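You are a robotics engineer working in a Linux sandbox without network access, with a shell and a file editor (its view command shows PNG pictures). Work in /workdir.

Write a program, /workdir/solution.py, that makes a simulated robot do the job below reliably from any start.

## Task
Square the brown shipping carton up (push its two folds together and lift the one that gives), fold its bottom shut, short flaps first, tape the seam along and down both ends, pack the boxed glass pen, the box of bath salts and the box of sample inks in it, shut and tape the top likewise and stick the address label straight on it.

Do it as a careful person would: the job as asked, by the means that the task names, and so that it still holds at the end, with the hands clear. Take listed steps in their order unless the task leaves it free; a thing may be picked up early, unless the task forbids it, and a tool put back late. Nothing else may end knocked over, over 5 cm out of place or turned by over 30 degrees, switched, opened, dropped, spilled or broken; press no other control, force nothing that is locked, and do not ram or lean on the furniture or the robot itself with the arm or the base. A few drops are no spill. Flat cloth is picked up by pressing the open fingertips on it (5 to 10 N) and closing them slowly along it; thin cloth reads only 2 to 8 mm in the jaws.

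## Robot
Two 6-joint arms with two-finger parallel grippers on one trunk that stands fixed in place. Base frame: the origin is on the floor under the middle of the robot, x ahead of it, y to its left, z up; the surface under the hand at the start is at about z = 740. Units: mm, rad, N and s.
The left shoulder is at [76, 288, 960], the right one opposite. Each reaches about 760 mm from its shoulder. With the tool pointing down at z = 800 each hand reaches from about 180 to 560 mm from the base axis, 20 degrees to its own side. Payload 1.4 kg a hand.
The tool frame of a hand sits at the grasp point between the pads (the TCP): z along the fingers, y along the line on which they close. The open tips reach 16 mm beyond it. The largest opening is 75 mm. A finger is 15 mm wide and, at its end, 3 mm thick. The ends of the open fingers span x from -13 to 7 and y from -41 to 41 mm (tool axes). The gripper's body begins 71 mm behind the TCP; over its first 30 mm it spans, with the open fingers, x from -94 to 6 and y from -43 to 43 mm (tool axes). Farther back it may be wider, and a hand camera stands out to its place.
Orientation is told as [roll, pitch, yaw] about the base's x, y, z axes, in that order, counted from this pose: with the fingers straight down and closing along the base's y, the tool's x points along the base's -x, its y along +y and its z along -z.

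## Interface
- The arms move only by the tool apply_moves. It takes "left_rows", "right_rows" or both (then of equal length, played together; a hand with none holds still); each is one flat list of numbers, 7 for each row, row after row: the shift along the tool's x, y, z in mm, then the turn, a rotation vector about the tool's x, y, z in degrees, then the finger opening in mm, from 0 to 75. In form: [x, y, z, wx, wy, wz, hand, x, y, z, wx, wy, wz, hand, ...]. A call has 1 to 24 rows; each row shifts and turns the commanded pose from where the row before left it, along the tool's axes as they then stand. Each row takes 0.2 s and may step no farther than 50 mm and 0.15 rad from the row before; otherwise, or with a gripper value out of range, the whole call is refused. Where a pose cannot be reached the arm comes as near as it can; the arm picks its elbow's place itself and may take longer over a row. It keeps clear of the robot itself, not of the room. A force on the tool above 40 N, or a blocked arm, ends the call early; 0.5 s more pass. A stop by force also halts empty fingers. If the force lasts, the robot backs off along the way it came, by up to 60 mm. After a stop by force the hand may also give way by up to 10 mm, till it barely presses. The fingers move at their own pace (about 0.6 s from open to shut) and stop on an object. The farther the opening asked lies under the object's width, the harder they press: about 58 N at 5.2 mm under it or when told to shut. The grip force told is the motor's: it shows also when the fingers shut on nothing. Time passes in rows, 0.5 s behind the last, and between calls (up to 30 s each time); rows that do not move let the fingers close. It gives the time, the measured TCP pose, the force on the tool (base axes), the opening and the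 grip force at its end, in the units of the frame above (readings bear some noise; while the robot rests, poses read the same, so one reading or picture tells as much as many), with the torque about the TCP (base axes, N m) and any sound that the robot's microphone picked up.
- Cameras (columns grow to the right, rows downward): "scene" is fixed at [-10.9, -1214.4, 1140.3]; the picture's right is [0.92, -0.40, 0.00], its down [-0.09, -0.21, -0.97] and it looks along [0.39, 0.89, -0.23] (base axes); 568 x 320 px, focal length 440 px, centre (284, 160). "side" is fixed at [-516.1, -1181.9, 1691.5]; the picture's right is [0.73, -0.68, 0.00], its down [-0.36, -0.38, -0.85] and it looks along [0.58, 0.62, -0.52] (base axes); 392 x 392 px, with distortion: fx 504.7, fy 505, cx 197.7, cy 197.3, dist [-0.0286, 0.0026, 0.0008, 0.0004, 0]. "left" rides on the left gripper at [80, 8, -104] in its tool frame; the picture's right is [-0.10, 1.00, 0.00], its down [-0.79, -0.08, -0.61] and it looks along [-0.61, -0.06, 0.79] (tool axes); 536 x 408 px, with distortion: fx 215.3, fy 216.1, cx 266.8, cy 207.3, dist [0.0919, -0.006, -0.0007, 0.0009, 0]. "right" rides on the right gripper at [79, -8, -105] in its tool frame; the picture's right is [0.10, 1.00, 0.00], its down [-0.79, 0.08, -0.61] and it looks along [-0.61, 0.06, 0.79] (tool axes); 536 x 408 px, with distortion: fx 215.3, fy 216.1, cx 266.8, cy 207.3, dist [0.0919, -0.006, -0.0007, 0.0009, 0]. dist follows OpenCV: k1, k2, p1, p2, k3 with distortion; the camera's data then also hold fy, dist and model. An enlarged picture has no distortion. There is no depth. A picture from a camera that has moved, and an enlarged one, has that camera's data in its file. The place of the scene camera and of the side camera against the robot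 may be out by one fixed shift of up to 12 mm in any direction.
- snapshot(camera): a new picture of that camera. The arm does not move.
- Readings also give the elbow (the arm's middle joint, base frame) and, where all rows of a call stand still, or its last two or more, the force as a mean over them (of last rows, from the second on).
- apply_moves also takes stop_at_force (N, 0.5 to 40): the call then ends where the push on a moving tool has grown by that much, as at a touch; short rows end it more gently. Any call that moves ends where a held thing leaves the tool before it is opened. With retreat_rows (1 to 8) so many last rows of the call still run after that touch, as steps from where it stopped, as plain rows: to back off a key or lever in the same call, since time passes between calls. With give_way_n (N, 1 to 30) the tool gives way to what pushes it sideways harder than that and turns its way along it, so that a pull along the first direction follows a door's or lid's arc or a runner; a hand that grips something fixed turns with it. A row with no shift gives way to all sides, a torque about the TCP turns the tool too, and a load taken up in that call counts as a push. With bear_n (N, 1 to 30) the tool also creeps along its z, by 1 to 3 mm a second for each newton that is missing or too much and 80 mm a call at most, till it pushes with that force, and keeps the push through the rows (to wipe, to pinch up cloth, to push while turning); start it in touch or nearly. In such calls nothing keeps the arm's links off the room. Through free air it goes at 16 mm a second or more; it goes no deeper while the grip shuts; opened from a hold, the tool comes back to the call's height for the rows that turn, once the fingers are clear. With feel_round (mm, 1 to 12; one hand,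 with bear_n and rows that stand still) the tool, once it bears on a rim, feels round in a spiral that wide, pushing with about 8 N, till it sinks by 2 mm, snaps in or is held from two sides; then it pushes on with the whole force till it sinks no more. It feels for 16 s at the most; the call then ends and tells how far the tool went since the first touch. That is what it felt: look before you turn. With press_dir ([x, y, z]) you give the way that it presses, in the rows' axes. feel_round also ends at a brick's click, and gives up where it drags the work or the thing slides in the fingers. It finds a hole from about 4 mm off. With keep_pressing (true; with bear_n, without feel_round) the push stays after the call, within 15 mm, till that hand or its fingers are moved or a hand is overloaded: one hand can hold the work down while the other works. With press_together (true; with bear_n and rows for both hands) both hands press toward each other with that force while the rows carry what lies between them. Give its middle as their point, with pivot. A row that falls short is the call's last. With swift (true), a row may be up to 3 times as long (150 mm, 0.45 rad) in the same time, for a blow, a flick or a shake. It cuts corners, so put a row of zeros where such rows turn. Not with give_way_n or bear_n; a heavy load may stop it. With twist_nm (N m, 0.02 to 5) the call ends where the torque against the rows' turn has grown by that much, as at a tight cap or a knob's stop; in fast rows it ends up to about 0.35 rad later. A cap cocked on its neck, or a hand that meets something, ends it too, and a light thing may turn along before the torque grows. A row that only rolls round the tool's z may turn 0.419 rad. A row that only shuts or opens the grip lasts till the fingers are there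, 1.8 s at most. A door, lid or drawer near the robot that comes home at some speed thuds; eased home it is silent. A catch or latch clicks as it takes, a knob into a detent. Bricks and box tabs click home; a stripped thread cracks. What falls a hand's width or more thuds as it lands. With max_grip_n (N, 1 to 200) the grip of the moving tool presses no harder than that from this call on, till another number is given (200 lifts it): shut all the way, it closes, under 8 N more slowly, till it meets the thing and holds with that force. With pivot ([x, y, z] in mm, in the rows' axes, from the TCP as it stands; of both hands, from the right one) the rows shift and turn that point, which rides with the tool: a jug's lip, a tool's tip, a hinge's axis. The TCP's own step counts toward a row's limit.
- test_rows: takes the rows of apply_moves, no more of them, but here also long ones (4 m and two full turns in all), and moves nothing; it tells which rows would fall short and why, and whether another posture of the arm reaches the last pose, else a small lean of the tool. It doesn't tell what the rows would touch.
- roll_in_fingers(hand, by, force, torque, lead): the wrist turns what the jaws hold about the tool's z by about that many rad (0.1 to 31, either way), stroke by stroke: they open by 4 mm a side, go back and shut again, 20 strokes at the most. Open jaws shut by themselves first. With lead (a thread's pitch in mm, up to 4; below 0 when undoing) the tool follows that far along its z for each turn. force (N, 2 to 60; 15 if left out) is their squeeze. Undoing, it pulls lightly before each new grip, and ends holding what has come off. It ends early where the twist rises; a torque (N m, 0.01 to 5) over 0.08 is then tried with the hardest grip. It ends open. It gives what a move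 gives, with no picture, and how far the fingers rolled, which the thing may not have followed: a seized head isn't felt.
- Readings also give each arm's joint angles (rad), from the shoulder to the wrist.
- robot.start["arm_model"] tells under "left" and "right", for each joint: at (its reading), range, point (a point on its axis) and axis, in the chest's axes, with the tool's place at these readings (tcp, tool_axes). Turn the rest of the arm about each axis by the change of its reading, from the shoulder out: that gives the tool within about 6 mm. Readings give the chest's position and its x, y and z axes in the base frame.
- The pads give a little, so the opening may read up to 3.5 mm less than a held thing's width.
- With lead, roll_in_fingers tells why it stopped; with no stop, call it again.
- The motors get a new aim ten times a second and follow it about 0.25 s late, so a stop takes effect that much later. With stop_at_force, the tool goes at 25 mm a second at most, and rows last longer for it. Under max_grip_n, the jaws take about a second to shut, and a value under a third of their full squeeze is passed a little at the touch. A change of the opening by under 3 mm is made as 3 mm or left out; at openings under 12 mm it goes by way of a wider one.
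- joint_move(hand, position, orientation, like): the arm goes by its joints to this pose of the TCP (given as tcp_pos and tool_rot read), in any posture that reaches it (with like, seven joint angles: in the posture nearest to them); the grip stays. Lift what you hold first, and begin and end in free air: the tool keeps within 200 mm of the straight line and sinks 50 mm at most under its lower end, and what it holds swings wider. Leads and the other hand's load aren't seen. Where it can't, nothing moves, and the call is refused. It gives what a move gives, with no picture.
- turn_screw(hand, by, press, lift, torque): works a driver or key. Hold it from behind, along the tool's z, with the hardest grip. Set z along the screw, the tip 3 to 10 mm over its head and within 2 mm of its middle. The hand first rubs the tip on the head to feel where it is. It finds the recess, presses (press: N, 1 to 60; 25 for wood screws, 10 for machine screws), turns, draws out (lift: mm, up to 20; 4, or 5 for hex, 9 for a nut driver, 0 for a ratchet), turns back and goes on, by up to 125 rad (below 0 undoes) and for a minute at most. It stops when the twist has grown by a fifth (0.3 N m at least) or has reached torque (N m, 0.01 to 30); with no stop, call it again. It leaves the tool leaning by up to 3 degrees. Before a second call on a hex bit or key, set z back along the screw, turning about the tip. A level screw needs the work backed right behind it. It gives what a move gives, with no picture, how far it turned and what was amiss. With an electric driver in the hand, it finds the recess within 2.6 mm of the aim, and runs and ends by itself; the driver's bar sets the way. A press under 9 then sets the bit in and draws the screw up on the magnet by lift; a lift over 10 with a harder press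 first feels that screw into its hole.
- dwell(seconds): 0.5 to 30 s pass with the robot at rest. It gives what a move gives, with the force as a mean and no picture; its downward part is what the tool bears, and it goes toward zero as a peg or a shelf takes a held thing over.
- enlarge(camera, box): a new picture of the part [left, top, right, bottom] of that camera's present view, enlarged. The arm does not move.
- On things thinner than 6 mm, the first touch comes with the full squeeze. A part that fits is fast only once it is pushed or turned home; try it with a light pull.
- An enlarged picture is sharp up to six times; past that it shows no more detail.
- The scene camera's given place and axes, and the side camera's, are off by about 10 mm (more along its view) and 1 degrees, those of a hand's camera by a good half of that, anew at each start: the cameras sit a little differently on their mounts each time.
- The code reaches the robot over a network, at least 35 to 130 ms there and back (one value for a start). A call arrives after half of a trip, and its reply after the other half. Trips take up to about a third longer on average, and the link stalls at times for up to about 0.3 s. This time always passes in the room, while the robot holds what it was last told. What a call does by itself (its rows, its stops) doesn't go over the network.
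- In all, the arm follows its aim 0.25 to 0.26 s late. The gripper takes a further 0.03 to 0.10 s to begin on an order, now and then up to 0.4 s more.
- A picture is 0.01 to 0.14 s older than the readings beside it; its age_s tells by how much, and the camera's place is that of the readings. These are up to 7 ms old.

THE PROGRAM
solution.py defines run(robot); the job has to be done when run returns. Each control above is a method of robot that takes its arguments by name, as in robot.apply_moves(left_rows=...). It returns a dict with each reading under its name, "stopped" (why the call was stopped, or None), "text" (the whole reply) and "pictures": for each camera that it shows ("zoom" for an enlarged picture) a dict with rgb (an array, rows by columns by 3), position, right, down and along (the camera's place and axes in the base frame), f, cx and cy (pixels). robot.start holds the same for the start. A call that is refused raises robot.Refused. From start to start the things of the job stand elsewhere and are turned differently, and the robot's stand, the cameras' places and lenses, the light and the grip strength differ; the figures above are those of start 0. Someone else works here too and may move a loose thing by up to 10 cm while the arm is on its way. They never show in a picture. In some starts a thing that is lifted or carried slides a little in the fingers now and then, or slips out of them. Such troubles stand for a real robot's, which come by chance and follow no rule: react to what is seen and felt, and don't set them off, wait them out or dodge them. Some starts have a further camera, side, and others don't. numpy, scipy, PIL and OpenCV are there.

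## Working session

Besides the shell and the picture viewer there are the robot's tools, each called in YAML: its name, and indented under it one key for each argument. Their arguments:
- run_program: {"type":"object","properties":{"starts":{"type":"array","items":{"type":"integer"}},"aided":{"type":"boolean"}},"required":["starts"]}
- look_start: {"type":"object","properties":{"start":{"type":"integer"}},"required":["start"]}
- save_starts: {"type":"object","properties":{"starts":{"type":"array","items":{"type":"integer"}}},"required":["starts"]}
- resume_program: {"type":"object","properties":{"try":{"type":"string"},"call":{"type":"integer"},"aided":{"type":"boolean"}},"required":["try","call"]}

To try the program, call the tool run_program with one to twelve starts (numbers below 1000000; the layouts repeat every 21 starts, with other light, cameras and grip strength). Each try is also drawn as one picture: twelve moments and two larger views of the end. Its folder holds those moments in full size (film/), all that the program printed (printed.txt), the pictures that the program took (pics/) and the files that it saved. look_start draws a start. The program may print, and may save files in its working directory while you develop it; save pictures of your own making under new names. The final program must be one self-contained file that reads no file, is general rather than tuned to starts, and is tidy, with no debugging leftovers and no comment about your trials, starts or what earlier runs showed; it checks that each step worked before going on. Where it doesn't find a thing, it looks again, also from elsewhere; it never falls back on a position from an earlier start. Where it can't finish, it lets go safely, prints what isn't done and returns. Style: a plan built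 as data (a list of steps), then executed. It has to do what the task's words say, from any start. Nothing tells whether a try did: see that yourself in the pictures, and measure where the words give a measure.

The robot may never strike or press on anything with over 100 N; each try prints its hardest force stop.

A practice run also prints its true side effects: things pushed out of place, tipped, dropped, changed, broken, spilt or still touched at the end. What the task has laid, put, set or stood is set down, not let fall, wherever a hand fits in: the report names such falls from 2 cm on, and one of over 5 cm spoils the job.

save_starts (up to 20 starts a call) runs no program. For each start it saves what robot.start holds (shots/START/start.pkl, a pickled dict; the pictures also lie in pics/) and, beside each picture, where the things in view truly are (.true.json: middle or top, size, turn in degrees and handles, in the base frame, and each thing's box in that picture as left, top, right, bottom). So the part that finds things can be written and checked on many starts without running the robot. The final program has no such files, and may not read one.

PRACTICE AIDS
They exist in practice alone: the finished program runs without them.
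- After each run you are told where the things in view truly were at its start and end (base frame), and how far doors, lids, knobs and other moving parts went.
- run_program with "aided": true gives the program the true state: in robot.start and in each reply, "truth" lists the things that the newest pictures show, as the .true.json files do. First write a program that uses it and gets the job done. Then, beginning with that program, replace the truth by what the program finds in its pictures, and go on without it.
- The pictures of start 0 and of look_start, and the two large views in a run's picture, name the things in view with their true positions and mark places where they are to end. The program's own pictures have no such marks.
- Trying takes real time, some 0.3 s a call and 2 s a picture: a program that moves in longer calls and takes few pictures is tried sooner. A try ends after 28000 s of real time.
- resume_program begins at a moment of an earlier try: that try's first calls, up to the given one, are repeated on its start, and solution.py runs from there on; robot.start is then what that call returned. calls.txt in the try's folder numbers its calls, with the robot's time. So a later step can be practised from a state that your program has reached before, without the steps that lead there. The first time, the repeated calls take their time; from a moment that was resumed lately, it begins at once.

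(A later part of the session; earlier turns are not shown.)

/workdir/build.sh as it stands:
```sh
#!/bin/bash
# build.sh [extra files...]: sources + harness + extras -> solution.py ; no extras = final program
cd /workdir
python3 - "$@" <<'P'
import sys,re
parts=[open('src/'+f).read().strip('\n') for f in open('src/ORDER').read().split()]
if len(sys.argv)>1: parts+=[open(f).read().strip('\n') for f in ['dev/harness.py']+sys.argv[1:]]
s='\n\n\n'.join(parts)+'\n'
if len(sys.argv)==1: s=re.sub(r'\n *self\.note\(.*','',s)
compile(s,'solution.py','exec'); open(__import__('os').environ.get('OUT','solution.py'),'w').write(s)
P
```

View /workdir/runs/096_start82/film.png

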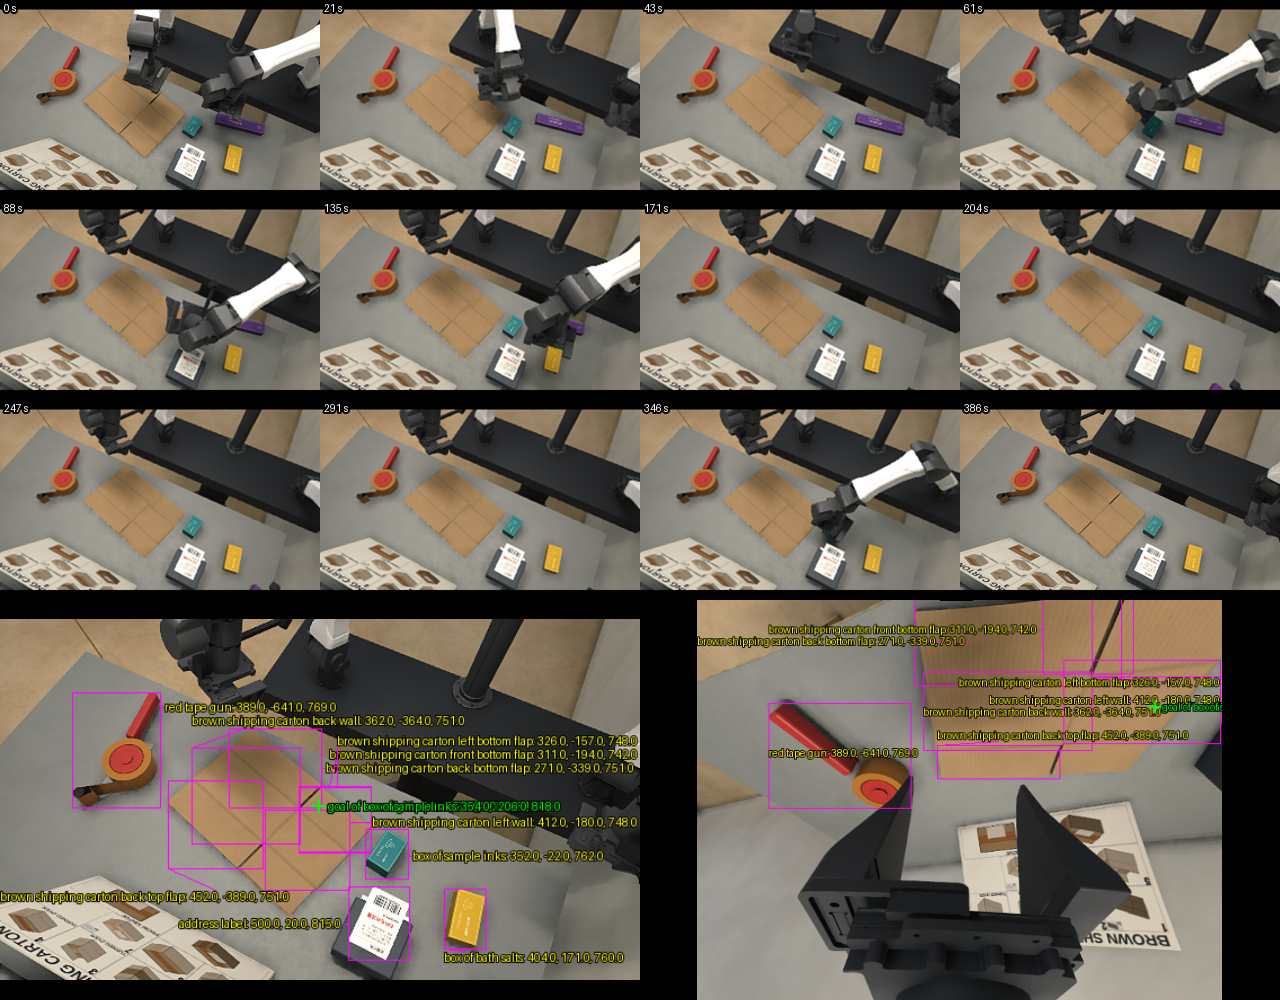

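View /workdir/runs/096_start65/film.png

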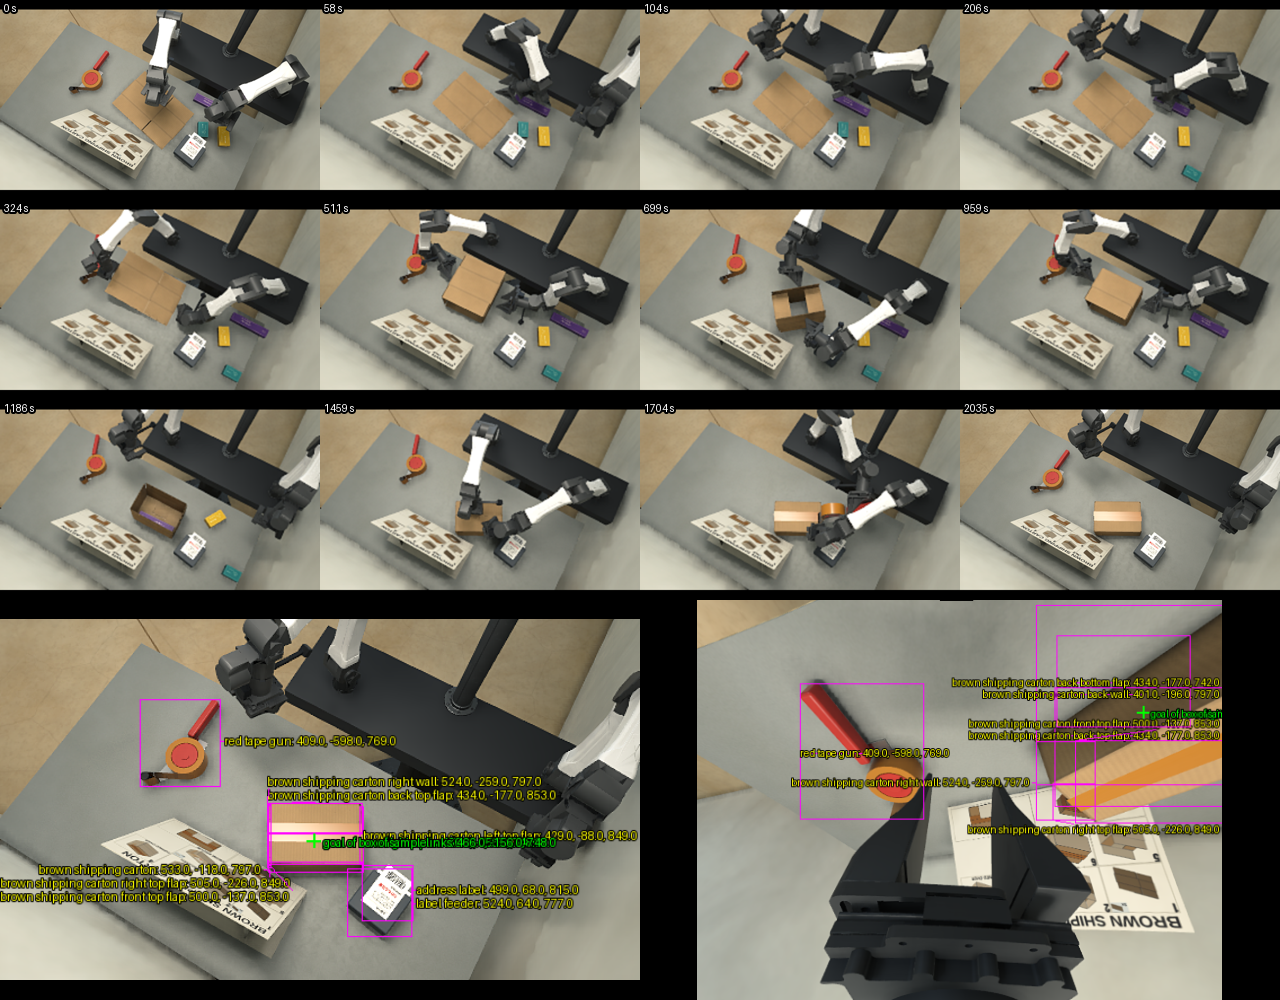

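```bash
cd /workdir && cat src/rig.py
```

```text
# ----------------------------------------------------------------------------------------------------------------------
# Moving and looking
# ----------------------------------------------------------------------------------------------------------------------

TRUNK = [Box(pose(), [-200, -420, 740], [164, 420, 885]), Box(pose(), [-120, -55, 800], [0, 55, 1800])]
PARKED = {"left": np.array([0.12, -0.3, 1.95, 1.15, 1.57, 0]), "right": np.array([-0.4, -0.2, 1.9, 1.2, 1.57, 0])}
JOINT_WEIGHTS = np.array([1.0, 1, 0.8, 0.5, 0.4, 0.25])
FADING = 0.025                                                    # the turn of a joint, in rad, after which its correction is stale
Way = namedtuple("Way", "poses qs picks cost")


def joint_line(a, b, step=0.04):
    return np.linspace(a, b, 2 + int(np.abs(b - a).max() / step))[1:]


def between(ours, theirs):
    """For rows of two sets of balls, how near they come to each other."""
    (a, a_radii), (b, b_radii) = ours, theirs
    squares = (a ** 2).sum(-1)[:, :, None] + (b ** 2).sum(-1)[:, None] - 2 * a @ b.transpose(0, 2, 1)
    return (np.sqrt(np.maximum(squares, 0)) - a_radii[:, None] - b_radii).min(axis=(1, 2))


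class Rig:
    """Both arms, their cameras and the things that they must keep clear of."""

    def __init__(self, robot):
        self.robot = robot
        self.left, self.right = self.arms = [Arm(name, robot.start) for name in HANDS]
        self.obstacles, self.heard = {}, ""
        self.squeeze = 0.0                                        # mm by which plans may cut into their safety margins
        self.wariness = 0.0                                       # mm that the robot's guard has wanted between the arms beyond them
        self.random = np.random.default_rng(0)

    def other(self, arm):
        return self.right if arm is self.left else self.left

    def besides(self, *names):
        """The boxes of all obstacles but these."""
        return [box for name, boxes in self.obstacles.items() if name not in names for box in boxes]

    @contextmanager
    def without(self, *names, **instead):
        """For planning, lets these obstacles be gone for a while, and others be there instead."""
        obstacles, self.obstacles = self.obstacles, {name: boxes for name, boxes in self.obstacles.items() if name not in names} | instead
        try:
            yield
        finally:
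            self.obstacles = obstacles

    def call(self, name, **arguments):
        try:
            reply = getattr(self.robot, name)(**arguments)
        except self.robot.Refused as refusal:
            raise Trouble(f"the robot refused {name}: {refusal}") from refusal
        self.heard += " ".join(re.findall(r"heard:.*", reply["text"]))
        if "left_tcp_pos" in reply:
            for arm in self.arms:
                arm.read(reply)
        return reply

    def look(self, arm, at=None, span=None):
        """A picture of the hand's camera, or one enlarged to so many mm around a point."""
        if at is None:
            picture = Picture(self.call("snapshot", camera=arm.name)["pictures"][arm.name])
        else:
            seen = apply(inv(arm.tool @ arm.camera), at)
            (u, v), half = arm.lens.project(seen)[0], np.clip(arm.lens.focal[0] * span / 2 / seen[2], 34, 200)
            u, v = np.clip(u, 1.3 * half, arm.lens.width - 1.3 * half), np.clip(v, half, arm.lens.height - half)
            box = [int(k) for k in (u - 1.3 * half, v - half, u + 1.3 * half, v + half)]
            picture = Picture(self.call("enlarge", camera=arm.name, box=box)["pictures"]["zoom"])
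        return self.placed(arm, picture)

    def watch(self, arm, points, distances, elevations=(35, 80), bearings=(-180, 180)):
        """A picture of these points, from a free posture that shows them well.

        Distances, elevations and bearings are the ranges in which the camera may be, from the points' middle."""
        middle, other = np.mean(points, axis=0), self.other(arm)
        far, up, about, roll, above = self.random.uniform(*np.transpose([distances, elevations, bearings, (-180, 180), (5, 28)]), (3000, 5)).T
        eyes = middle + far[:, None] * (spun(Z, np.radians(about)) @ spun(Y, -np.radians(up)))[..., 0]
        tools = arm.aimed(eyes, middle, roll, above)
        qs, slack = arm.chain.inverse(tools)
        qs, cameras = qs[slack > 0.05], tools[slack > 0.05] @ arm.camera
        seen = (points - cameras[:, None, :3, 3]) @ cameras[:, :3, :3]
        lens = arm.lens
        lens.hidden = arm.own_mask(lens)
        shown = lens.clear(lens.project(seen.reshape(-1, 3))).reshape(seen.shape[:2]) & (seen[..., 2] > 15)
        centres, radii = other.balls(other.goal)
        balls = (centres - cameras[:, None, :3, 3]) @ cameras[:, :3, :3]
        shown &= ((balls ** 2).sum(axis=2)[:, None] - np.maximum(unit(seen) @ balls.swapaxes(1, 2), 0) ** 2 > radii ** 2).all(axis=2)
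        costs = np.linalg.norm((qs - arm.goal) * JOINT_WEIGHTS, axis=1) - 10 * shown.mean(axis=1) + far[slack > 0.05] / 300
        qs = qs[np.argsort(costs)[:150]]
        for q in qs[self.clearance(arm, qs) > 25][:3] if len(qs) else ():
            try:
                self.travel(arm, q)
                return self.look(arm)
            except Trouble:
                continue
        return self.look(arm)

    def placed(self, arm, picture):
        picture.arm, picture.bent, picture.tool = arm, arm.bent, arm.tool
        picture.frame, other = picture.tool @ arm.camera, self.other(arm)
        ours, theirs = (np.column_stack([centres[0], radii]) for centres, radii in (arm.balls(arm.q), other.balls(other.q)))
        picture.cover(arm.own_mask(picture), np.vstack([ours[:9], theirs]))
        grey = picture.find_grey()
        picture.grey = arm.grey = arm.grey if grey is None else grey
        return picture

    def play(self, paths, pushes=None, **options):
        """Moves arms through rows of joint angles, together. Tells whether they went all the way."""
        count, pushes = max(len(path) for path in paths.values()), pushes or {}
        rows, states = {arm: [] for arm in paths}, {arm: [(arm.sent, arm.goal, arm.push)] for arm in paths}
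        for k in range(count):
            aims = {}
            for arm, path in paths.items():
                q = path[min(k, len(path) - 1)]
                arm.way = np.where(np.abs(q - arm.goal) > 1e-3, np.sign(q - arm.goal), arm.way)
                arm.lead = arm.lead * np.exp(-np.abs(q - arm.goal) / FADING)
                if arm in pushes:
                    arm.push = pushes[arm][min(k, len(pushes[arm]) - 1)]
                arm.goal, aims[arm] = q, arm.aim(q)
            parts = 1 + int(max(max(np.divide(gap(arm.sent, aims[arm]), (49, 8.4))) for arm in paths))
            for arm in paths:
                start = arm.sent
                for part in range(parts):
                    aim = blend(start, aims[arm], (part + 1) / parts)
                    step, arm.sent = inv(arm.sent) @ aim, aim
                    rows[arm].append([*step[:3, 3], *np.degrees(logm(step[:3, :3])), arm.grip])
                    states[arm].append((arm.sent, arm.goal, arm.push))
        for done in range(0, len(next(iter(rows.values()))), 24):
            batch = {arm.name + "_rows": np.ravel(rows[arm][done:done + 24]).tolist() for arm in paths}
            reply = self.call("apply_moves", **batch, **options)
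            cut_short = reply["stopped"] or "out of reach" in reply["text"]
            if cut_short:
                self.take_stock(reply, {arm: states[arm][done:] for arm in paths})
            if any(arm.has_lost_load() for arm in paths):
                raise Trouble("a hand has lost what it held")
            if cut_short:
                return False
        return True

    def take_stock(self, reply, states):
        """Works out what the arms are commanded to after a call that has ended early. The states are those between its rows."""
        shortfalls = re.findall(r"(left|right) hand out of reach\D*(\d+).*?short by ([\d.]+) mm and ([\d.]+) rad", reply["text"])
        self.wariness += 6 * ("other arm" in reply["text"])
        for arm in states:
            arm.resume()
            arm.adrift = True
            for hand, row, distance, angle in () if reply["stopped"] else sorted(shortfalls, key=lambda fall: fall[0] == arm.name)[-1:]:
                (before, _, _), (after, _, _) = states[arm][int(row) - 1:int(row) + 1]
                missing = np.dot([float(distance), np.degrees(float(angle))], [1, 5]) / (np.dot(gap(before, after), [1, 5]) + 1e-6)
                arm.sent = blend(after, before, min(missing, 1) * (hand == arm.name))

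    def align(self, arm):
        """Commands the arm's pose outright, so that the steps of further rows start from a known one."""
        aim = arm.aim(arm.goal)
        angles = Rotation.from_matrix(aim[:3, :3] @ DOWN.T).as_euler("xyz")
        with suppress(Trouble):
            self.call("joint_move", hand=arm.name, position=aim[:3, 3].tolist(), orientation=angles.tolist(), like=np.insert(arm.angles, 2, 0).tolist())
            arm.sent, arm.adrift = aim, False

    def settle(self, *arms, within=2.0, at=TIP, rounds=3):
        """Corrects the aims until the tools have come to where they are wanted. Tells whether nothing is in their way."""
        for _ in range(rounds):
            before = {arm: (arm.lag(at), arm.lead) for arm in arms
                      if max(np.linalg.norm(arm.lag(at)), gap(arm.tool, arm.target)[1] / 0.7) > within}
            if not before:
                break
            for arm in before:
                error = arm.goal - arm.q
                error[np.abs(error) < 2e-3] = 0
                arm.lead = np.clip(arm.lead + np.where(error * arm.way < 0, 0.5, 0.8) * error, -0.35, 0.35)
                arm.way = np.where(error != 0, np.sign(error), arm.way)
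            self.play({arm: [arm.goal] for arm in before})
            if any(lag @ lag > 25 and arm.lag(at) @ lag > 0.75 * lag @ lag for arm, (lag, _) in before.items()):
                for arm, (_, lead) in before.items():
                    arm.lead = lead
                return False
        return True

    def fingers(self, openings, **options):
        """Opens or shuts fingers, and waits till they are at rest."""
        for arm, opening in openings.items():
            arm.grip = float(opening)
        for _ in range(3):
            before = {arm: arm.width for arm in openings}
            self.play({arm: [arm.goal] * 3 for arm in openings}, **options)
            if all(min(abs(arm.width - arm.grip), 4 * abs(arm.width - before[arm])) < 3 for arm in openings):
                break

    def straight(self, goals, thrusts=None, step=25.0, degrees=6.0, rows=1, at=TIP, **options):
        """Moves tools together along straight lines, each to a pose or through a list of poses.

        Thrusts are the forces with which the point "at" of a tool shall push when it gets to these poses."""
        point = {arm: pose(at[arm] if isinstance(at, dict) else at) for arm in goals}
        keys = {arm: np.array([arm.target, *np.reshape(poses, (-1, 4, 4))]) @ point[arm] for arm, poses in goals.items()}
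        count = len(next(iter(keys.values()))) - 1
        marks = [k + (part + 1) / parts for k in range(count)
                 for parts in [max(rows, *(len(line(poses[k:k + 2], step, degrees)) for poses in keys.values()))]
                 for part in range(parts)]
        paths, pushes = {}, {}
        for arm, poses in keys.items():
            legs = [int(np.ceil(mark)) - 1 for mark in marks]
            paths[arm] = arm.follow([blend(poses[k], poses[k + 1], mark - k) for k, mark in zip(legs, marks)] @ inv(point[arm]))
            if paths[arm] is None:
                raise Trouble(f"the {arm.name} arm cannot follow its way")
            forces = np.vstack([arm.thrust, np.broadcast_to((thrusts or {}).get(arm, np.zeros(3)), (count, 3))])
            pushes[arm] = [arm.bend_for(q, forces[k] + (mark - k) * (forces[k + 1] - forces[k]), point[arm][:3, 3])
                           for q, k, mark in zip(paths[arm], legs, marks)]
            arm.thrust = forces[-1]
        if not self.play(paths, pushes, **options):
            raise Trouble("a move has been stopped short")

    def clearance(self, arm, qs, ignore=(), grip=None, other=None, touched=(), thrust=None):
        """For rows of joint angles, how near the arm and its load come to anything.

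        The other arm counts where it stands, or at the given angles; ignore names obstacles, "table" or "arm".
        The touched boxes count as well, but not for the fingertips, which push with the given thrust."""
        centres, radii = arm.balls(qs, grip)
        heights = centres[..., 2] - radii - TABLE
        room = np.minimum(heights[:, :len(arm.link_of)].min(axis=1) - 6, 200)
        if "table" not in ignore:
            room = np.minimum(room, heights.min(axis=1))
        for box in TRUNK:
            room = np.minimum(room, (box.distance(centres[:, 4:]) - radii[4:]).min(axis=1))
        if room.min() < 30:
            hand, sizes = arm.commanded_balls(qs, grip)
            room = np.minimum(room, (TRUNK[0].distance(hand[:, len(arm.link_of):]) - sizes[len(arm.link_of):]).min(axis=1) - 3)
        shoulder = np.linalg.norm(centres[:, 15:, None] - centres[:, None, :4], axis=-1) - radii[15:, None] - radii[:4]
        room = np.minimum(room, shoulder.min(axis=(1, 2)) - 10)
        for box in self.besides(*ignore):
            room = np.minimum(room, (box.distance(centres) - radii).min(axis=1))
        for box in touched:
            apart = box.distance(centres[:, :-8]) - radii[:-8]
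            room = np.minimum(room, (apart + np.where(radii[:-8] < 8.5, 8, 0)).min(axis=1))
        if "arm" not in ignore:
            partner = self.other(arm)
            room = np.minimum(room, between((centres, radii), partner.balls(partner.goal if other is None else other)) - 8)
            theirs = partner.commanded_balls((partner.goal if other is None else other) + partner.push)
            for aims in [qs] if thrust is None else [qs, qs + arm.bend_for(qs, thrust)]:
                room = np.minimum(room, between(arm.commanded_balls(aims, grip), theirs) - self.wariness)
        return room

    def plan(self, arm, layers, costs=0.0, links=None, touched=None, others=None, room=5.0, **scene):
        """Finds the best row of poses, one out of each layer, or None.

        Links tell which choice may follow which (True: only the same one); else any that differs little may. For each
        layer, touched gives boxes that only the fingertips may come near, and others the other arm's angles."""
        layers = np.asarray(layers)
        qs, slack = (a.reshape(layers.shape[:2] + a.shape[1:]) for a in arm.chain.inverse(layers))
        price = np.where(slack > 0, costs + 60 * np.maximum(0.3 - slack, 0) ** 2, np.inf)
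        alive, totals, parents = [], None, []
        for k in range(len(layers)):
            here = np.flatnonzero(np.isfinite(price[k]))
            if k and len(here):
                allowed = here[:, None] == alive[-1] if links is True else np.ones((len(here), len(totals)), bool)
                to, of = np.nonzero(allowed if np.ndim(links) < 2 else links[np.ix_(here, alive[-1])])
                steps, ways = np.abs(qs[k, here[to]] - qs[k - 1, alive[-1][of]]), np.full(allowed.shape, np.inf)
                ways[to, of] = np.where(steps.max(axis=1) < 0.9, totals[of] + 6 * (steps ** 2).sum(axis=1), np.inf)
                here, ways = (a[np.isfinite(ways).any(axis=1)] for a in (here, ways))
            if not len(here):
                return None
            free = self.clearance(arm, qs[k, here], other=None if others is None else others[k],
                                  touched=touched[k] if touched else (), **scene)
            good = free >= room - self.squeeze
            if not good.any():
                return None
            totals = price[k, here[good]] + 0.01 * np.maximum(25 - free[good], 0) ** 2
            if k:
                totals += ways[good].min(axis=1)
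                parents.append(ways[good].argmin(axis=1))
            alive.append(here[good])
        picks = [np.argmin(totals)]
        for parent in parents[::-1]:
            picks.insert(0, parent[picks[0]])
        picks = [options[pick] for options, pick in zip(alive, picks)]
        rows = np.arange(len(layers))
        return Way(layers[rows, picks], qs[rows, picks], picks, totals.min())

    def choose(self, arm, ways, costs=0.0, **options):
        """The best of several rows of poses, or None."""
        return self.plan(arm, np.swapaxes(ways, 0, 1), np.divide(costs, len(ways[0])), True, **options)

    def plan_both(self, wishes):
        """Ways for both arms that keep clear of each other, or None. The wishes are the arguments of plan."""
        best = None
        for leader, follower in (self.arms, self.arms[::-1]):
            one = self.plan(leader, **{**wishes[leader], "ignore": (*wishes[leader].get("ignore", ()), "arm")})
            if one is None:
                return None
            with leader.supposing(grip=wishes[leader]["grip"]):
                two = self.plan(follower, **wishes[follower], others=one.qs)
            if two is not None and (best is None or one.cost + two.cost < sum(way.cost for way in best.values())):
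                best = {leader: one, follower: two}
        return best

    def route(self, arm, goal, ignore=(), margin=22.0):
        """A way through free air from where the arm stands to these joint angles, or None."""
        start = arm.goal
        ends = np.array([start, goal])
        near_ends = np.minimum(self.clearance(arm, ends, ignore) - 2, margin)
        weight = JOINT_WEIGHTS

        def free(a, b):
            qs = joint_line(a, b)
            away = np.abs((qs[:, None] - ends) * weight).sum(axis=2)
            return (self.clearance(arm, qs, ignore) >= np.minimum(margin, (near_ends + 40 * away).min(axis=1))).all()

        def grow(tree, towards, reach):
            nodes, parents = tree
            k = np.argmin((((np.array(nodes) - towards) * weight) ** 2).sum(axis=1))
            distance = np.linalg.norm((towards - nodes[k]) * weight)
            new = nodes[k] + (towards - nodes[k]) * min(1, reach / max(distance, 1e-9))
            if not free(nodes[k], new):
                return None
            nodes.append(new)
            parents.append(k)
            return new

        def branch(tree):
            k, nodes = len(tree[0]) - 1, []
            while k >= 0:
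                nodes.append(tree[0][k])
                k = tree[1][k]
            return nodes

        way = [start, goal] if free(start, goal) else None
        trees = [([start], [-1]), ([goal], [-1])]
        for n in range(1500):
            if way:
                break
            towards = start + (goal - start) * self.random.random() + self.random.normal(0, 0.25 + n / 1200, 6) / np.sqrt(weight)
            new = grow(trees[n % 2], np.clip(towards, arm.chain.low, arm.chain.high), self.random.uniform(0.08, 0.5))
            if new is not None and grow(trees[1 - n % 2], new, 9) is not None:
                way = branch(trees[0])[::-1] + branch(trees[1])[1:]
        if not way:
            return None
        if len(way) > 2:
            way = [start] + [q for a, b in zip(way, way[1:]) for q in joint_line(a, b, 0.2)]
            for _ in range(40):
                i, j = np.sort(self.random.integers(0, len(way), 2))
                if j > i + 1 and free(way[i], way[j]):
                    way = way[:i + 1] + list(joint_line(way[i], way[j], 0.2)) + way[j + 1:]
        return np.array([q for a, b in zip(way, way[1:]) for q in joint_line(a, b, 0.02)])

    def travel(self, arm, goal, ignore=(), pace=1.0):
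        """Takes the arm through free air to a pose or to joint angles."""
        if np.ndim(goal) == 2:
            (goal,), (slack,) = arm.chain.inverse(goal)
            if slack < -0.03:
                raise Trouble(f"a pose is out of the {arm.name} arm's reach")
        for _ in range(3):
            way = self.route(arm, goal, ignore)
            if way is None:
                break
            tools = arm.chain.motions(np.vstack([arm.goal, way]))[:, 5] @ arm.chain.tool
            lengths = [max(np.divide(gap(a, b), (38, 6.8))) for a, b in zip(tools, tools[1:])]
            lengths = np.maximum(lengths, np.abs(np.diff(np.vstack([arm.goal, way]), axis=0)).max(axis=1) / 0.16) / pace
            marks = np.r_[0, np.cumsum(lengths)]
            stops = np.linspace(0, marks[-1], 2 + int(marks[-1]))[1:]
            rows = np.column_stack([np.interp(stops, marks, column) for column in np.vstack([arm.goal, way]).T])
            arm.relax()
            if self.play({arm: rows}):
                if arm.adrift or np.linalg.norm(arm.lag()) > 15:
                    self.align(arm)
                return
            self.withdraw(arm)
        raise Trouble(f"the {arm.name} arm finds no free way")

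    def park(self, arm):
        """Takes an arm out of the way."""
        if np.abs(arm.goal - PARKED[arm.name]).max() > 0.1:
            arm.adrift = True
            self.travel(arm, PARKED[arm.name])

    def gather(self, goals):
        """Takes the arms to their joint angles, first the one that the other leaves more room for."""
        def room(arm):
            return between(arm.balls(joint_line(arm.goal, goals[arm])), self.other(arm).balls(self.other(arm).goal)).min()
        order = sorted(goals, key=room, reverse=True)
        if len(order) > 1 and room(order[0]) < 35:
            self.park(order[1])
        for arm in order:
            self.travel(arm, goals[arm])

    def withdraw(self, arm):
        """Ends all pushing, and backs the hand off from what it may touch."""
        arm.goal, arm.adrift = np.clip(arm.q, arm.chain.low, arm.chain.high), True
        arm.relax()
        self.align(arm)
        self.play({arm: [arm.goal] * 2})
        if self.clearance(arm, arm.goal)[0] < 20:
            back = -arm.target[:3, 2]
            ways = [line([arm.target, shifted(arm.target, 45 * unit(way))], 15) for way in (back, back + Z, Z, back + 0.3 * Z + arm.side * Y)]
            ways = [qs for qs in map(arm.follow, ways) if qs is not None]
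            if ways:
                self.play({arm: max(ways, key=lambda qs: self.clearance(arm, qs).sum())})
```

```bash
cd /workdir && awk '$2>1560' runs/096_start65/calls.txt | grep -v apply_moves | tr '\n' ';' | sed 's/ s / /g'; echo; ls runs/096_start65/pics | tail -60 | grep png | tr '\n' ' '; ls runs/096_start65/film; sed -n '/def taped/,/def inside/p' src/sight.py; cat src/taping.py
```

```text
929 1570.5 dwell;930 1571.4 joint_move;933 1574.7 joint_move;938 1588.0 snapshot;944 1594.7 snapshot;946 1598.3 snapshot;948 1601.8 snapshot;950 1606.8 joint_move;952 1609.5 snapshot;954 1611.5 snapshot;956 1613.3 snapshot;958 1614.5 snapshot;960 1618.2 snapshot;962 1620.8 snapshot;964 1627.8 joint_move;970 1638.0 snapshot;979 1646.5 snapshot;981 1648.6 snapshot;984 1656.0 snapshot;1005 1688.9 joint_move;1011 1703.1 dwell;1012 1704.0 joint_move;1015 1707.4 joint_move;1020 1720.4 snapshot;1026 1727.1 snapshot;1028 1730.8 snapshot;1030 1734.4 snapshot;1032 1739.6 joint_move;1034 1741.0 snapshot;1036 1742.4 snapshot;1038 1745.4 snapshot;1040 1746.8 snapshot;1042 1749.6 snapshot;1044 1752.2 snapshot;1046 1756.7 joint_move;1051 1766.1 snapshot;1057 1772.2 snapshot;1059 1774.4 snapshot;1062 1781.9 snapshot;1084 1815.7 joint_move;1092 1831.2 dwell;1093 1832.0 joint_move;1096 1835.3 joint_move;1101 1848.8 snapshot;1107 1855.5 snapshot;1109 1858.6 snapshot;1111 1862.1 snapshot;1113 1866.9 joint_move;1115 1868.5 snapshot;1117 1869.9 snapshot;1119 1871.5 snapshot;1121 1872.7 snapshot;1123 1876.4 snapshot;1125 1878.8 snapshot;1127 1886.0 joint_move;1134 1896.8 snapshot;1143 1905.6 snapshot;1145 1907.8 snapshot;1148 1915.4 snapshot;1170 1948.7 joint_move;1178 1964.7 dwell;1179 1965.6 joint_move;1182 1968.7 joint_move;1187 1982.2 snapshot;1192 1988.0 snapshot;1194 1991.0 snapshot;1196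 1994.5 snapshot;1198 1999.5 joint_move;1200 2001.4 snapshot;1202 2002.4 snapshot;1204 2004.0 snapshot;1206 2005.6 snapshot;1208 2009.2 joint_move;1212 2014.3 snapshot;1217 2019.8 snapshot;1220 2023.9 snapshot;1227 2031.4 snapshot;1229 2034.8 joint_move;
709_left.png 712_left.png 719_left.png 728_right.png 738_right.png 741_right.png 748_right.png 750_left.png 752_right.png 758_left.png 770_left.png 773_left.png 780_left.png 788_right.png 795_right.png 798_right.png 804_right.png 806_left.png 808_right.png 852_left.png 854_right.png 871_left.png 873_right.png 934_left.png 936_right.png 947_right.png 954_right.png 956_right.png 959_right.png 997_right.png 00_0s.png
01_58s.png
02_104s.png
03_206s.png
04_324s.png
05_511s.png
06_699s.png
07_959s.png
08_1186s.png
09_1459s.png
10_1704s.png
11_2035s.png
    def taped(self, carton, lenient):
        """Whether tape, which is redder than the card, runs along the whole seam and down both ends."""
        seam = seam_of(carton)
        for arm in self.rig.arms:
            self.rig.park(self.rig.other(arm))
            end = -arm.side * (LENGTH / 2 + BOARD)
            stations = np.array([[x, 0, 0] for x in np.linspace(0, 0.92 * end, 6)] + [[end, 0, -z] for z in (12, 20, 28)])
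            points = apply(seam, stations + np.multiply.outer([-7, 7, -48, 48], Y)[:, None])
            bearing, seen = heading(seam[:3, 0] * end), np.zeros(len(stations), bool)
            for elevations, swing in (((25, 48), 45), ((45, 62), 35), ((15, 35), 65), ((30, 70), 70)):
                picture = self.rig.watch(arm, points[:, 2:].reshape(-1, 3), (190, 330), elevations, (bearing - swing, bearing + swing))
                redness = sample(cv2.blur(picture.tint[..., 0], (3, 3)), picture.pixels(points))
                seen |= picture.shows(points).all(axis=0) & (redness[:2].min(axis=0) > redness[2:].mean(axis=0) + 0.045)
                if seen.all():
                    break
            if seen.sum() < len(seen) - lenient:
                return False
        return True

    def inside(self, arm, thing, carton):
# ----------------------------------------------------------------------------------------------------------------------
# Taping a seam
# ----------------------------------------------------------------------------------------------------------------------

ROLLER, ROLLER_RADIUS = np.array([142, -49.5, 0]), 12.0
WALL_REACH, TAIL = LENGTH / 2 + BOARD + ROLLER_RADIUS, 44.0
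DRAG = 0.9                                                        # N with which the running tape holds the gun back
Strip = namedtuple("Strip", "seam grasp start hold brace slopes")


def gun_at(seam, along_it, above, slope):
    """The gun's frame with its roller's axle at a place by the seam and its handle raised by a slope in degrees."""
    turned = seam[:3, :3] @ axes(-Y, X) @ rot(Z, -slope)
    return pose(apply(seam, [along_it, 0, above]) - turned @ ROLLER, turned)


def blade_reach(slope):
    """Where along the seam the roller is when the gun leans on the left wall with its blade."""
    return -LENGTH / 2 - BOARD - max(ROLLER_RADIUS, 25.5 * np.sin(np.radians(slope)) - 10 * np.cos(np.radians(slope)))


STATIONS = [(WALL_REACH + 30, -TAIL), (WALL_REACH, -TAIL), (WALL_REACH, 0), (100, 12), (50, 12),
            (0, 12), (-50, 12), (-100, 12), (-WALL_REACH, 0), (-WALL_REACH, -TAIL), (blade_reach(50), -TAIL)]


class Taping:
    """The right hand draws the gun up the right wall, along the seam and down the left wall; the left holds the carton."""

    def __init__(self, rig, hands):
        self.rig, self.hands = rig, hands

    def plan(self, shut, grasp):
        """How to tape this carton with the gun in this grasp, or None."""
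        rig, seam = self.rig, seam_of(shut)
        scene = dict(ignore=("carton", "table"), touched=[shut.boxes()] * 5, thrust=-15 * Z)
        slopes = np.array([0, 10, 20, 30, 36, 50, 60, 70, 80, 90])
        layers = [[gun_at(seam, *station, slope) @ grasp for slope in slopes] for station in STATIONS]
        costs, best = np.zeros((len(STATIONS), len(slopes))), None
        costs[:3, :-1] = costs[3, :-3] = costs[10, slopes != 50] = np.inf
        for finish in slopes[2:5]:
            costs[7:10] = np.where(slopes == finish, 0, np.inf)
            gun = rig.plan(rig.right, layers, costs, np.abs(slopes[:, None] - slopes) < 35, ignore=("carton", "arm"), grip=22)
            if gun is None:
                continue
            for spot in ([-40, 0, 0], [-50, 30, 0], [-50, 62, 0]):
                points = apply(seam, spot) + np.outer([25, 0, 0, 0, 0], Z)
                with rig.right.supposing(push=rig.right.bend_for(gun.qs[7], -5 * Z - DRAG * seam[:3, 0], apply(inv(grasp), ROLLER))):
                    brace = rig.plan(rig.left, **fingertip_layers(points, np.tile(Z, (5, 1)), 52), **scene, others=gun.qs[[7, 7, 8, 9, 10]], grip=0)
                if brace and (best is None or gun.cost + brace.cost + spot[1] / 10 < best[0]):
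                    best = gun.cost + brace.cost + spot[1] / 10, gun, brace
        if best is None:
            return None
        _, gun, brace = best
        turns, links, leans = paired_turns([0, 180], np.arange(-56, 57, 8))
        faces = np.array([seam @ pose([-55, 0, above], axes(-Y, X)) for above in (60, 30, 0, 0, 28)])
        hold = rig.plan(rig.left, faces[:, None] @ touching(0 * Y, Y, turns), ((np.abs(leans) - 40) / 25) ** 2, links, **scene,
                        others=gun.qs[[0, 0, 2, 4, 4]], grip=75)
        return hold and Strip(seam, grasp, gun.qs[0], hold, brace, slopes[gun.picks])

    def roll(self, seam, grasp, keys, **options):
        """Takes the roller through places, each with the gun's slope and its push along the seam and upward.

        Gives where the roller has got to, by the seam."""
        arm, at = self.rig.right, apply(inv(grasp), ROLLER)
        self.rig.straight({arm: [gun_at(seam, *key[:3]) @ grasp for key in keys]},
                          {arm: [seam[:3, :3] @ [key[3], 0, key[4]] for key in keys]}, at=at, **{"step": 8, **options})
        self.note("roller", keys[-1], apply(inv(seam) @ arm.tool, at))
        return apply(inv(seam) @ arm.tool, at)

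    def stick(self, roll):
        """Presses the roller on the right wall until tape is heard to come off the roll. Gives the push that it took."""
        for push in (-5, -6.5, -8):
            self.rig.heard = ""
            roll([(WALL_REACH, -TAIL - 8, 90, push, 0), (WALL_REACH, -TAIL, 90, push, 0)], rows=4)
            if "rip" in self.rig.heard:
                return push
        raise Trouble("the tape does not stick")

    def tape(self, strip, shut):
        rig, (seam, grasp, _, hold, brace, slopes) = self.rig, strip
        left, right, lengthwise = rig.left, rig.right, seam[:3, 0]
        roll = partial(self.roll, seam, grasp)
        self.hands.expect(shut)
        self.hands.go_to({left: hold}, {left: 75})
        rig.straight({left: [hold.poses[1], blend(hold.poses[1], hold.poses[2], 0.5), hold.poses[2]]}, {left: np.outer([-2, -8, -14], Z)}, rows=4)
        self.hands.place_carton(shut)
        rig.fingers({left: 44})

        roll([(WALL_REACH + 8, -TAIL - 8, 90, 0, 0)])
        rig.settle(right, at=apply(inv(grasp), ROLLER))
        rig.straight({left: hold.poses[2]}, {left: -15 * Z + 2.5 * lengthwise}, rows=2)
        roll([(WALL_REACH, -TAIL - 8, 90, 0, 0)], rows=3)
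        push = self.stick(roll)
        wall = roll([(WALL_REACH, -14, 90, push, 0)], step=5)[0]
        climbed = (roll([(WALL_REACH, above, 90, push, 0)], rows=2) for above in range(-4, 21, 4))
        reached = first((along_it for along_it, _, above in climbed if along_it < wall - 7 and above > 4), "the roller does not come up on to the carton")
        on_top = [(min(along_it, reached), above, slope, -DRAG, -6) for (along_it, above), slope in zip(STATIONS[3:8], slopes[3:8])]
        roll(on_top[:2], rows=4)
        rig.straight({left: hold.poses[3:]}, rows=3)
        rig.park(left)
        roll(on_top[2:])

        slope = slopes[9]
        self.hands.go_to({left: brace})
        rig.straight({left: brace.poses[[1, 1]]}, {left: [0 * Z, -15 * Z - 2 * lengthwise]}, rows=4)
        self.note("braced")
        if not any(roll([(along_it, 12, slope, -2 * DRAG, -4.5)], rows=2)[2] < 3 for along_it in range(-108, -160, -5)):
            raise Trouble("the roller does not go over the carton's edge")
        above = next((above for above in (-8, -14, -20) if roll([(-WALL_REACH, above, slope, 1, 0)], rows=2)[2] < -6), -26)
        roll([(-WALL_REACH, above - 3, slope, 5, 0), (-WALL_REACH, above - 10, slope, 5, 0)], rows=4)
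        roll([(-WALL_REACH, -TAIL - 4, slope, 5, 0)], step=5)
        rig.heard = ""
        for slope in (46, 52, 58):
            roll([(blade_reach(slope), -TAIL - 4, slope, 3, 0)], degrees=3)
            if "snap" in rig.heard:
                break
        roll([(blade_reach(slope) - 8, -TAIL - 4, slope, 0, 0)], rows=3)
        rig.straight({left: brace.poses[[1, 0]]}, rows=3)
        rig.park(left)
        for off in (40, 80, 130):
            if "snap" not in rig.heard:
                roll([(-WALL_REACH - off, -TAIL - 4, 72, 0, 0)], degrees=4)
        rig.straight({right: shifted(right.target, 70 * Z - 25 * lengthwise)})
```

```bash
cd /workdir && ./build.sh dev/aid.py && cat dev/harness.py | head -80
```

```text
# ---- development harness (never part of the final program) ----
import pickle, os, sys, time, traceback, io
np.set_printoptions(suppress=True, linewidth=220, precision=1)
class _P(pickle.Pickler):
    def persistent_id(self, o):
        if isinstance(o, type) and globals().get(o.__name__) is o and o.__module__ == __name__: return ('cls', o.__name__)
        if isinstance(o, Tap): return ('tap', '')
    def reducer_override(self, o):
        c = type(o)
        if globals().get(c.__name__) is c and c.__module__ == __name__ and not isinstance(o, BaseException):
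            d = dict(o.__dict__)
            if c is Picture:
                d = {k: v for k, v in d.items() if k not in ('colour','tint','warmth','likes','brightness')}; d['rgb'] = cv2.imencode('.png', d['rgb'].astype(np.uint8))[1]
            return object.__new__, (c,), d
        return NotImplemented
class _U(pickle.Unpickler):
    def persistent_load(self, p): return globals()[p[1]] if p[0] == 'cls' else globals().get('TAP')
def _fix(self, d):
    self.__dict__.update(d); self.rgb = (self.rgb if self.rgb.ndim == 3 else cv2.imdecode(self.rgb, 1)).astype(np.float32); self.likes = {}
Picture.__setstate__ = _fix
def dump(o, f):
    with open(f, 'wb') as h: _P(h).dump(o)
def load(f):
    with open(f, 'rb') as h: return _U(h).load()
SHORT = lambda n: n.replace('brown shipping carton', 'c').replace(' flap', '').replace('box of ', '').replace('boxed glass ', '').replace(' ', '_')
class Tap:
    def __init__(s, robot):
        s.time = 0; s.robot = robot; s.start = robot.start; s.Refused = robot.Refused; s.n = 0; s.truth = {}; s.log = []; s.see(robot.start); s.verbose = True; s.heard_ = []; s.heard = []
    def see(s, r):
        for t in r.get('truth') or []: s.truth[SHORT(t['name'])] = dict(t, n=s.n)
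    def __getattr__(s, name):
        def f(**kw):
            r = getattr(s.robot, name)(**kw); s.n += 1; s.see(r)
            extra = [l for l in r['text'].split('\n') if l and not l.startswith(('time', 'left_', 'right_', 'chest', 'left joints', 'right joints', 'taken', 'stops so far', 'stopped in')) and 'of its own' not in l]
            s.heard = getattr(s,'heard_',[]); s.heard_ = s.heard = s.heard + [e for e in extra if 'heard' in e]
            s.time = r.get('time', getattr(s, 'time', 0))
            if (extra and not globals().get('DRY')) or r['stopped']: log('  >>', r['stopped'] or '', [e[:200] for e in extra])
            return r
        return f
def log(*a):
    with open('log.txt', 'a') as h: print(TAP.n, f'{TAP.time:.0f}s', *a, file=h)
def hinges():
    t = TAP.truth; g = lambda k: ('%4.0f' % t[k]['now'] + ('' if t[k]['n'] == TAP.n else '?')) if k in t else '   -'
    c = t.get('c', {})
    return 'walls' + g('c_right_wall') + g('c_back_wall') + g('c_left_wall') + ' bot(l,r,f,b)' + ''.join(g(f'c_{k}_bottom') for k in ('left', 'right', 'front', 'back')) + ' top' + ''.join(g(f'c_{k}_top') for k in ('left', 'right', 'front', 'back')) + f" c{c.get('centre')} yaw {c.get('yaw')} tilt {c.get('tilt')}" + ('' if c.get('n') == TAP.n else '?')
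def show(*arms, tag=''):
    for a in arms:
        print(TAP.n, tag, a.name[0], 'tip', apply(a.tool, TIP), 'err', apply(a.tool, TIP) - apply(a.target, TIP), 'dq', np.degrees(a.q - a.goal), 'F', a.force, 'w', a.width)
def scene(name, cam='scene', at=None, span=500):
    p = Picture(TAP.start['pictures'][cam]) if cam in TAP.start.get('pictures', {}) else TAP.cams[cam]
    if at is None: d = TAP.snapshot(camera=cam)['pictures'][cam]
    else:
        c = apply(inv(p.read), at); u, v = p.project(c)[0]; hh = min(p.focal[0] * span / 2 / c[2], p.height / 2); hw = min(hh * p.width / p.height, p.width / 2)
        u = np.clip(u, hw, p.width - hw); v = np.clip(v, hh, p.height - hh)
        d = TAP.enlarge(camera=cam, box=[int(u - hw), int(v - hh), int(u + hw), int(v + hh)])['pictures']['zoom']
    cv2.imwrite(f'v{TAP.n:04d}_{name}.png', d['rgb'][..., ::-1])
def checkpoint(job, name):
    dump(dict(job=job, n=TAP.n, truth=TAP.truth, cams=TAP.cams), f'ck_{TAP.n:04d}_{name}.pkl'); log('CHECKPOINT', name)
def begin(robot, resume=None):
    global TAP
    TAP = Tap(robot)
    if resume:
        import glob
        d = load(sorted(glob.glob('/workdir/runs/' + resume))[-1]); TAP.n = d['n']; TAP.truth = d['truth']; TAP.cams = d['cams']; TAP.see(robot.start)
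        d['job'].rig.heard=''; d['job'].rig.squeeze=d['job'].rig.wariness=0.0; [vars(a).setdefault('adrift',False) for a in d['job'].rig.arms]
        return d['job']
    TAP.cams = {c: Picture(p) for c, p in robot.start['pictures'].items()}
def draw(im, pic, segs, col, scale=1):
    for a, b in segs:
        P = np.linspace(a, b, 10); P = P[P[:, 2] > 10]
        if len(P) > 1: cv2.polylines(im, [(((pic.project(P) + .5) * scale - .5) * 16).round().astype(np.int32)], False, col, 1, cv2.LINE_AA, 4)
def sheet(tiles, cols, out='/tmp/m.png'):
    h = max(t.shape[0] for t in tiles); w = max(t.shape[1] for t in tiles)
    M = np.zeros((h * ((len(tiles) + cols - 1) // cols), w * cols, 3), np.uint8)
    for k, t in enumerate(tiles): M[k // cols * h:k // cols * h + t.shape[0], k % cols * w:k % cols * w + t.shape[1]] = t
    cv2.imwrite(out, M[..., ::-1])
def truth_carton(t=None, G=np.eye(4)):
    t = t or TAP.truth; parts = {k: v for k, v in t.items() if k.startswith('c_') and 'now' in v}
    newest = max(v.get('n', 0) for v in parts.values()); fresh = {k: v for k, v in parts.items() if v.get('n', 0) == newest}
    ws = [(v.get('n', 0), v['now'] if 'back' not in k else 180 - v['now']) for k, v in parts.items() if k.endswith('wall')]
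```

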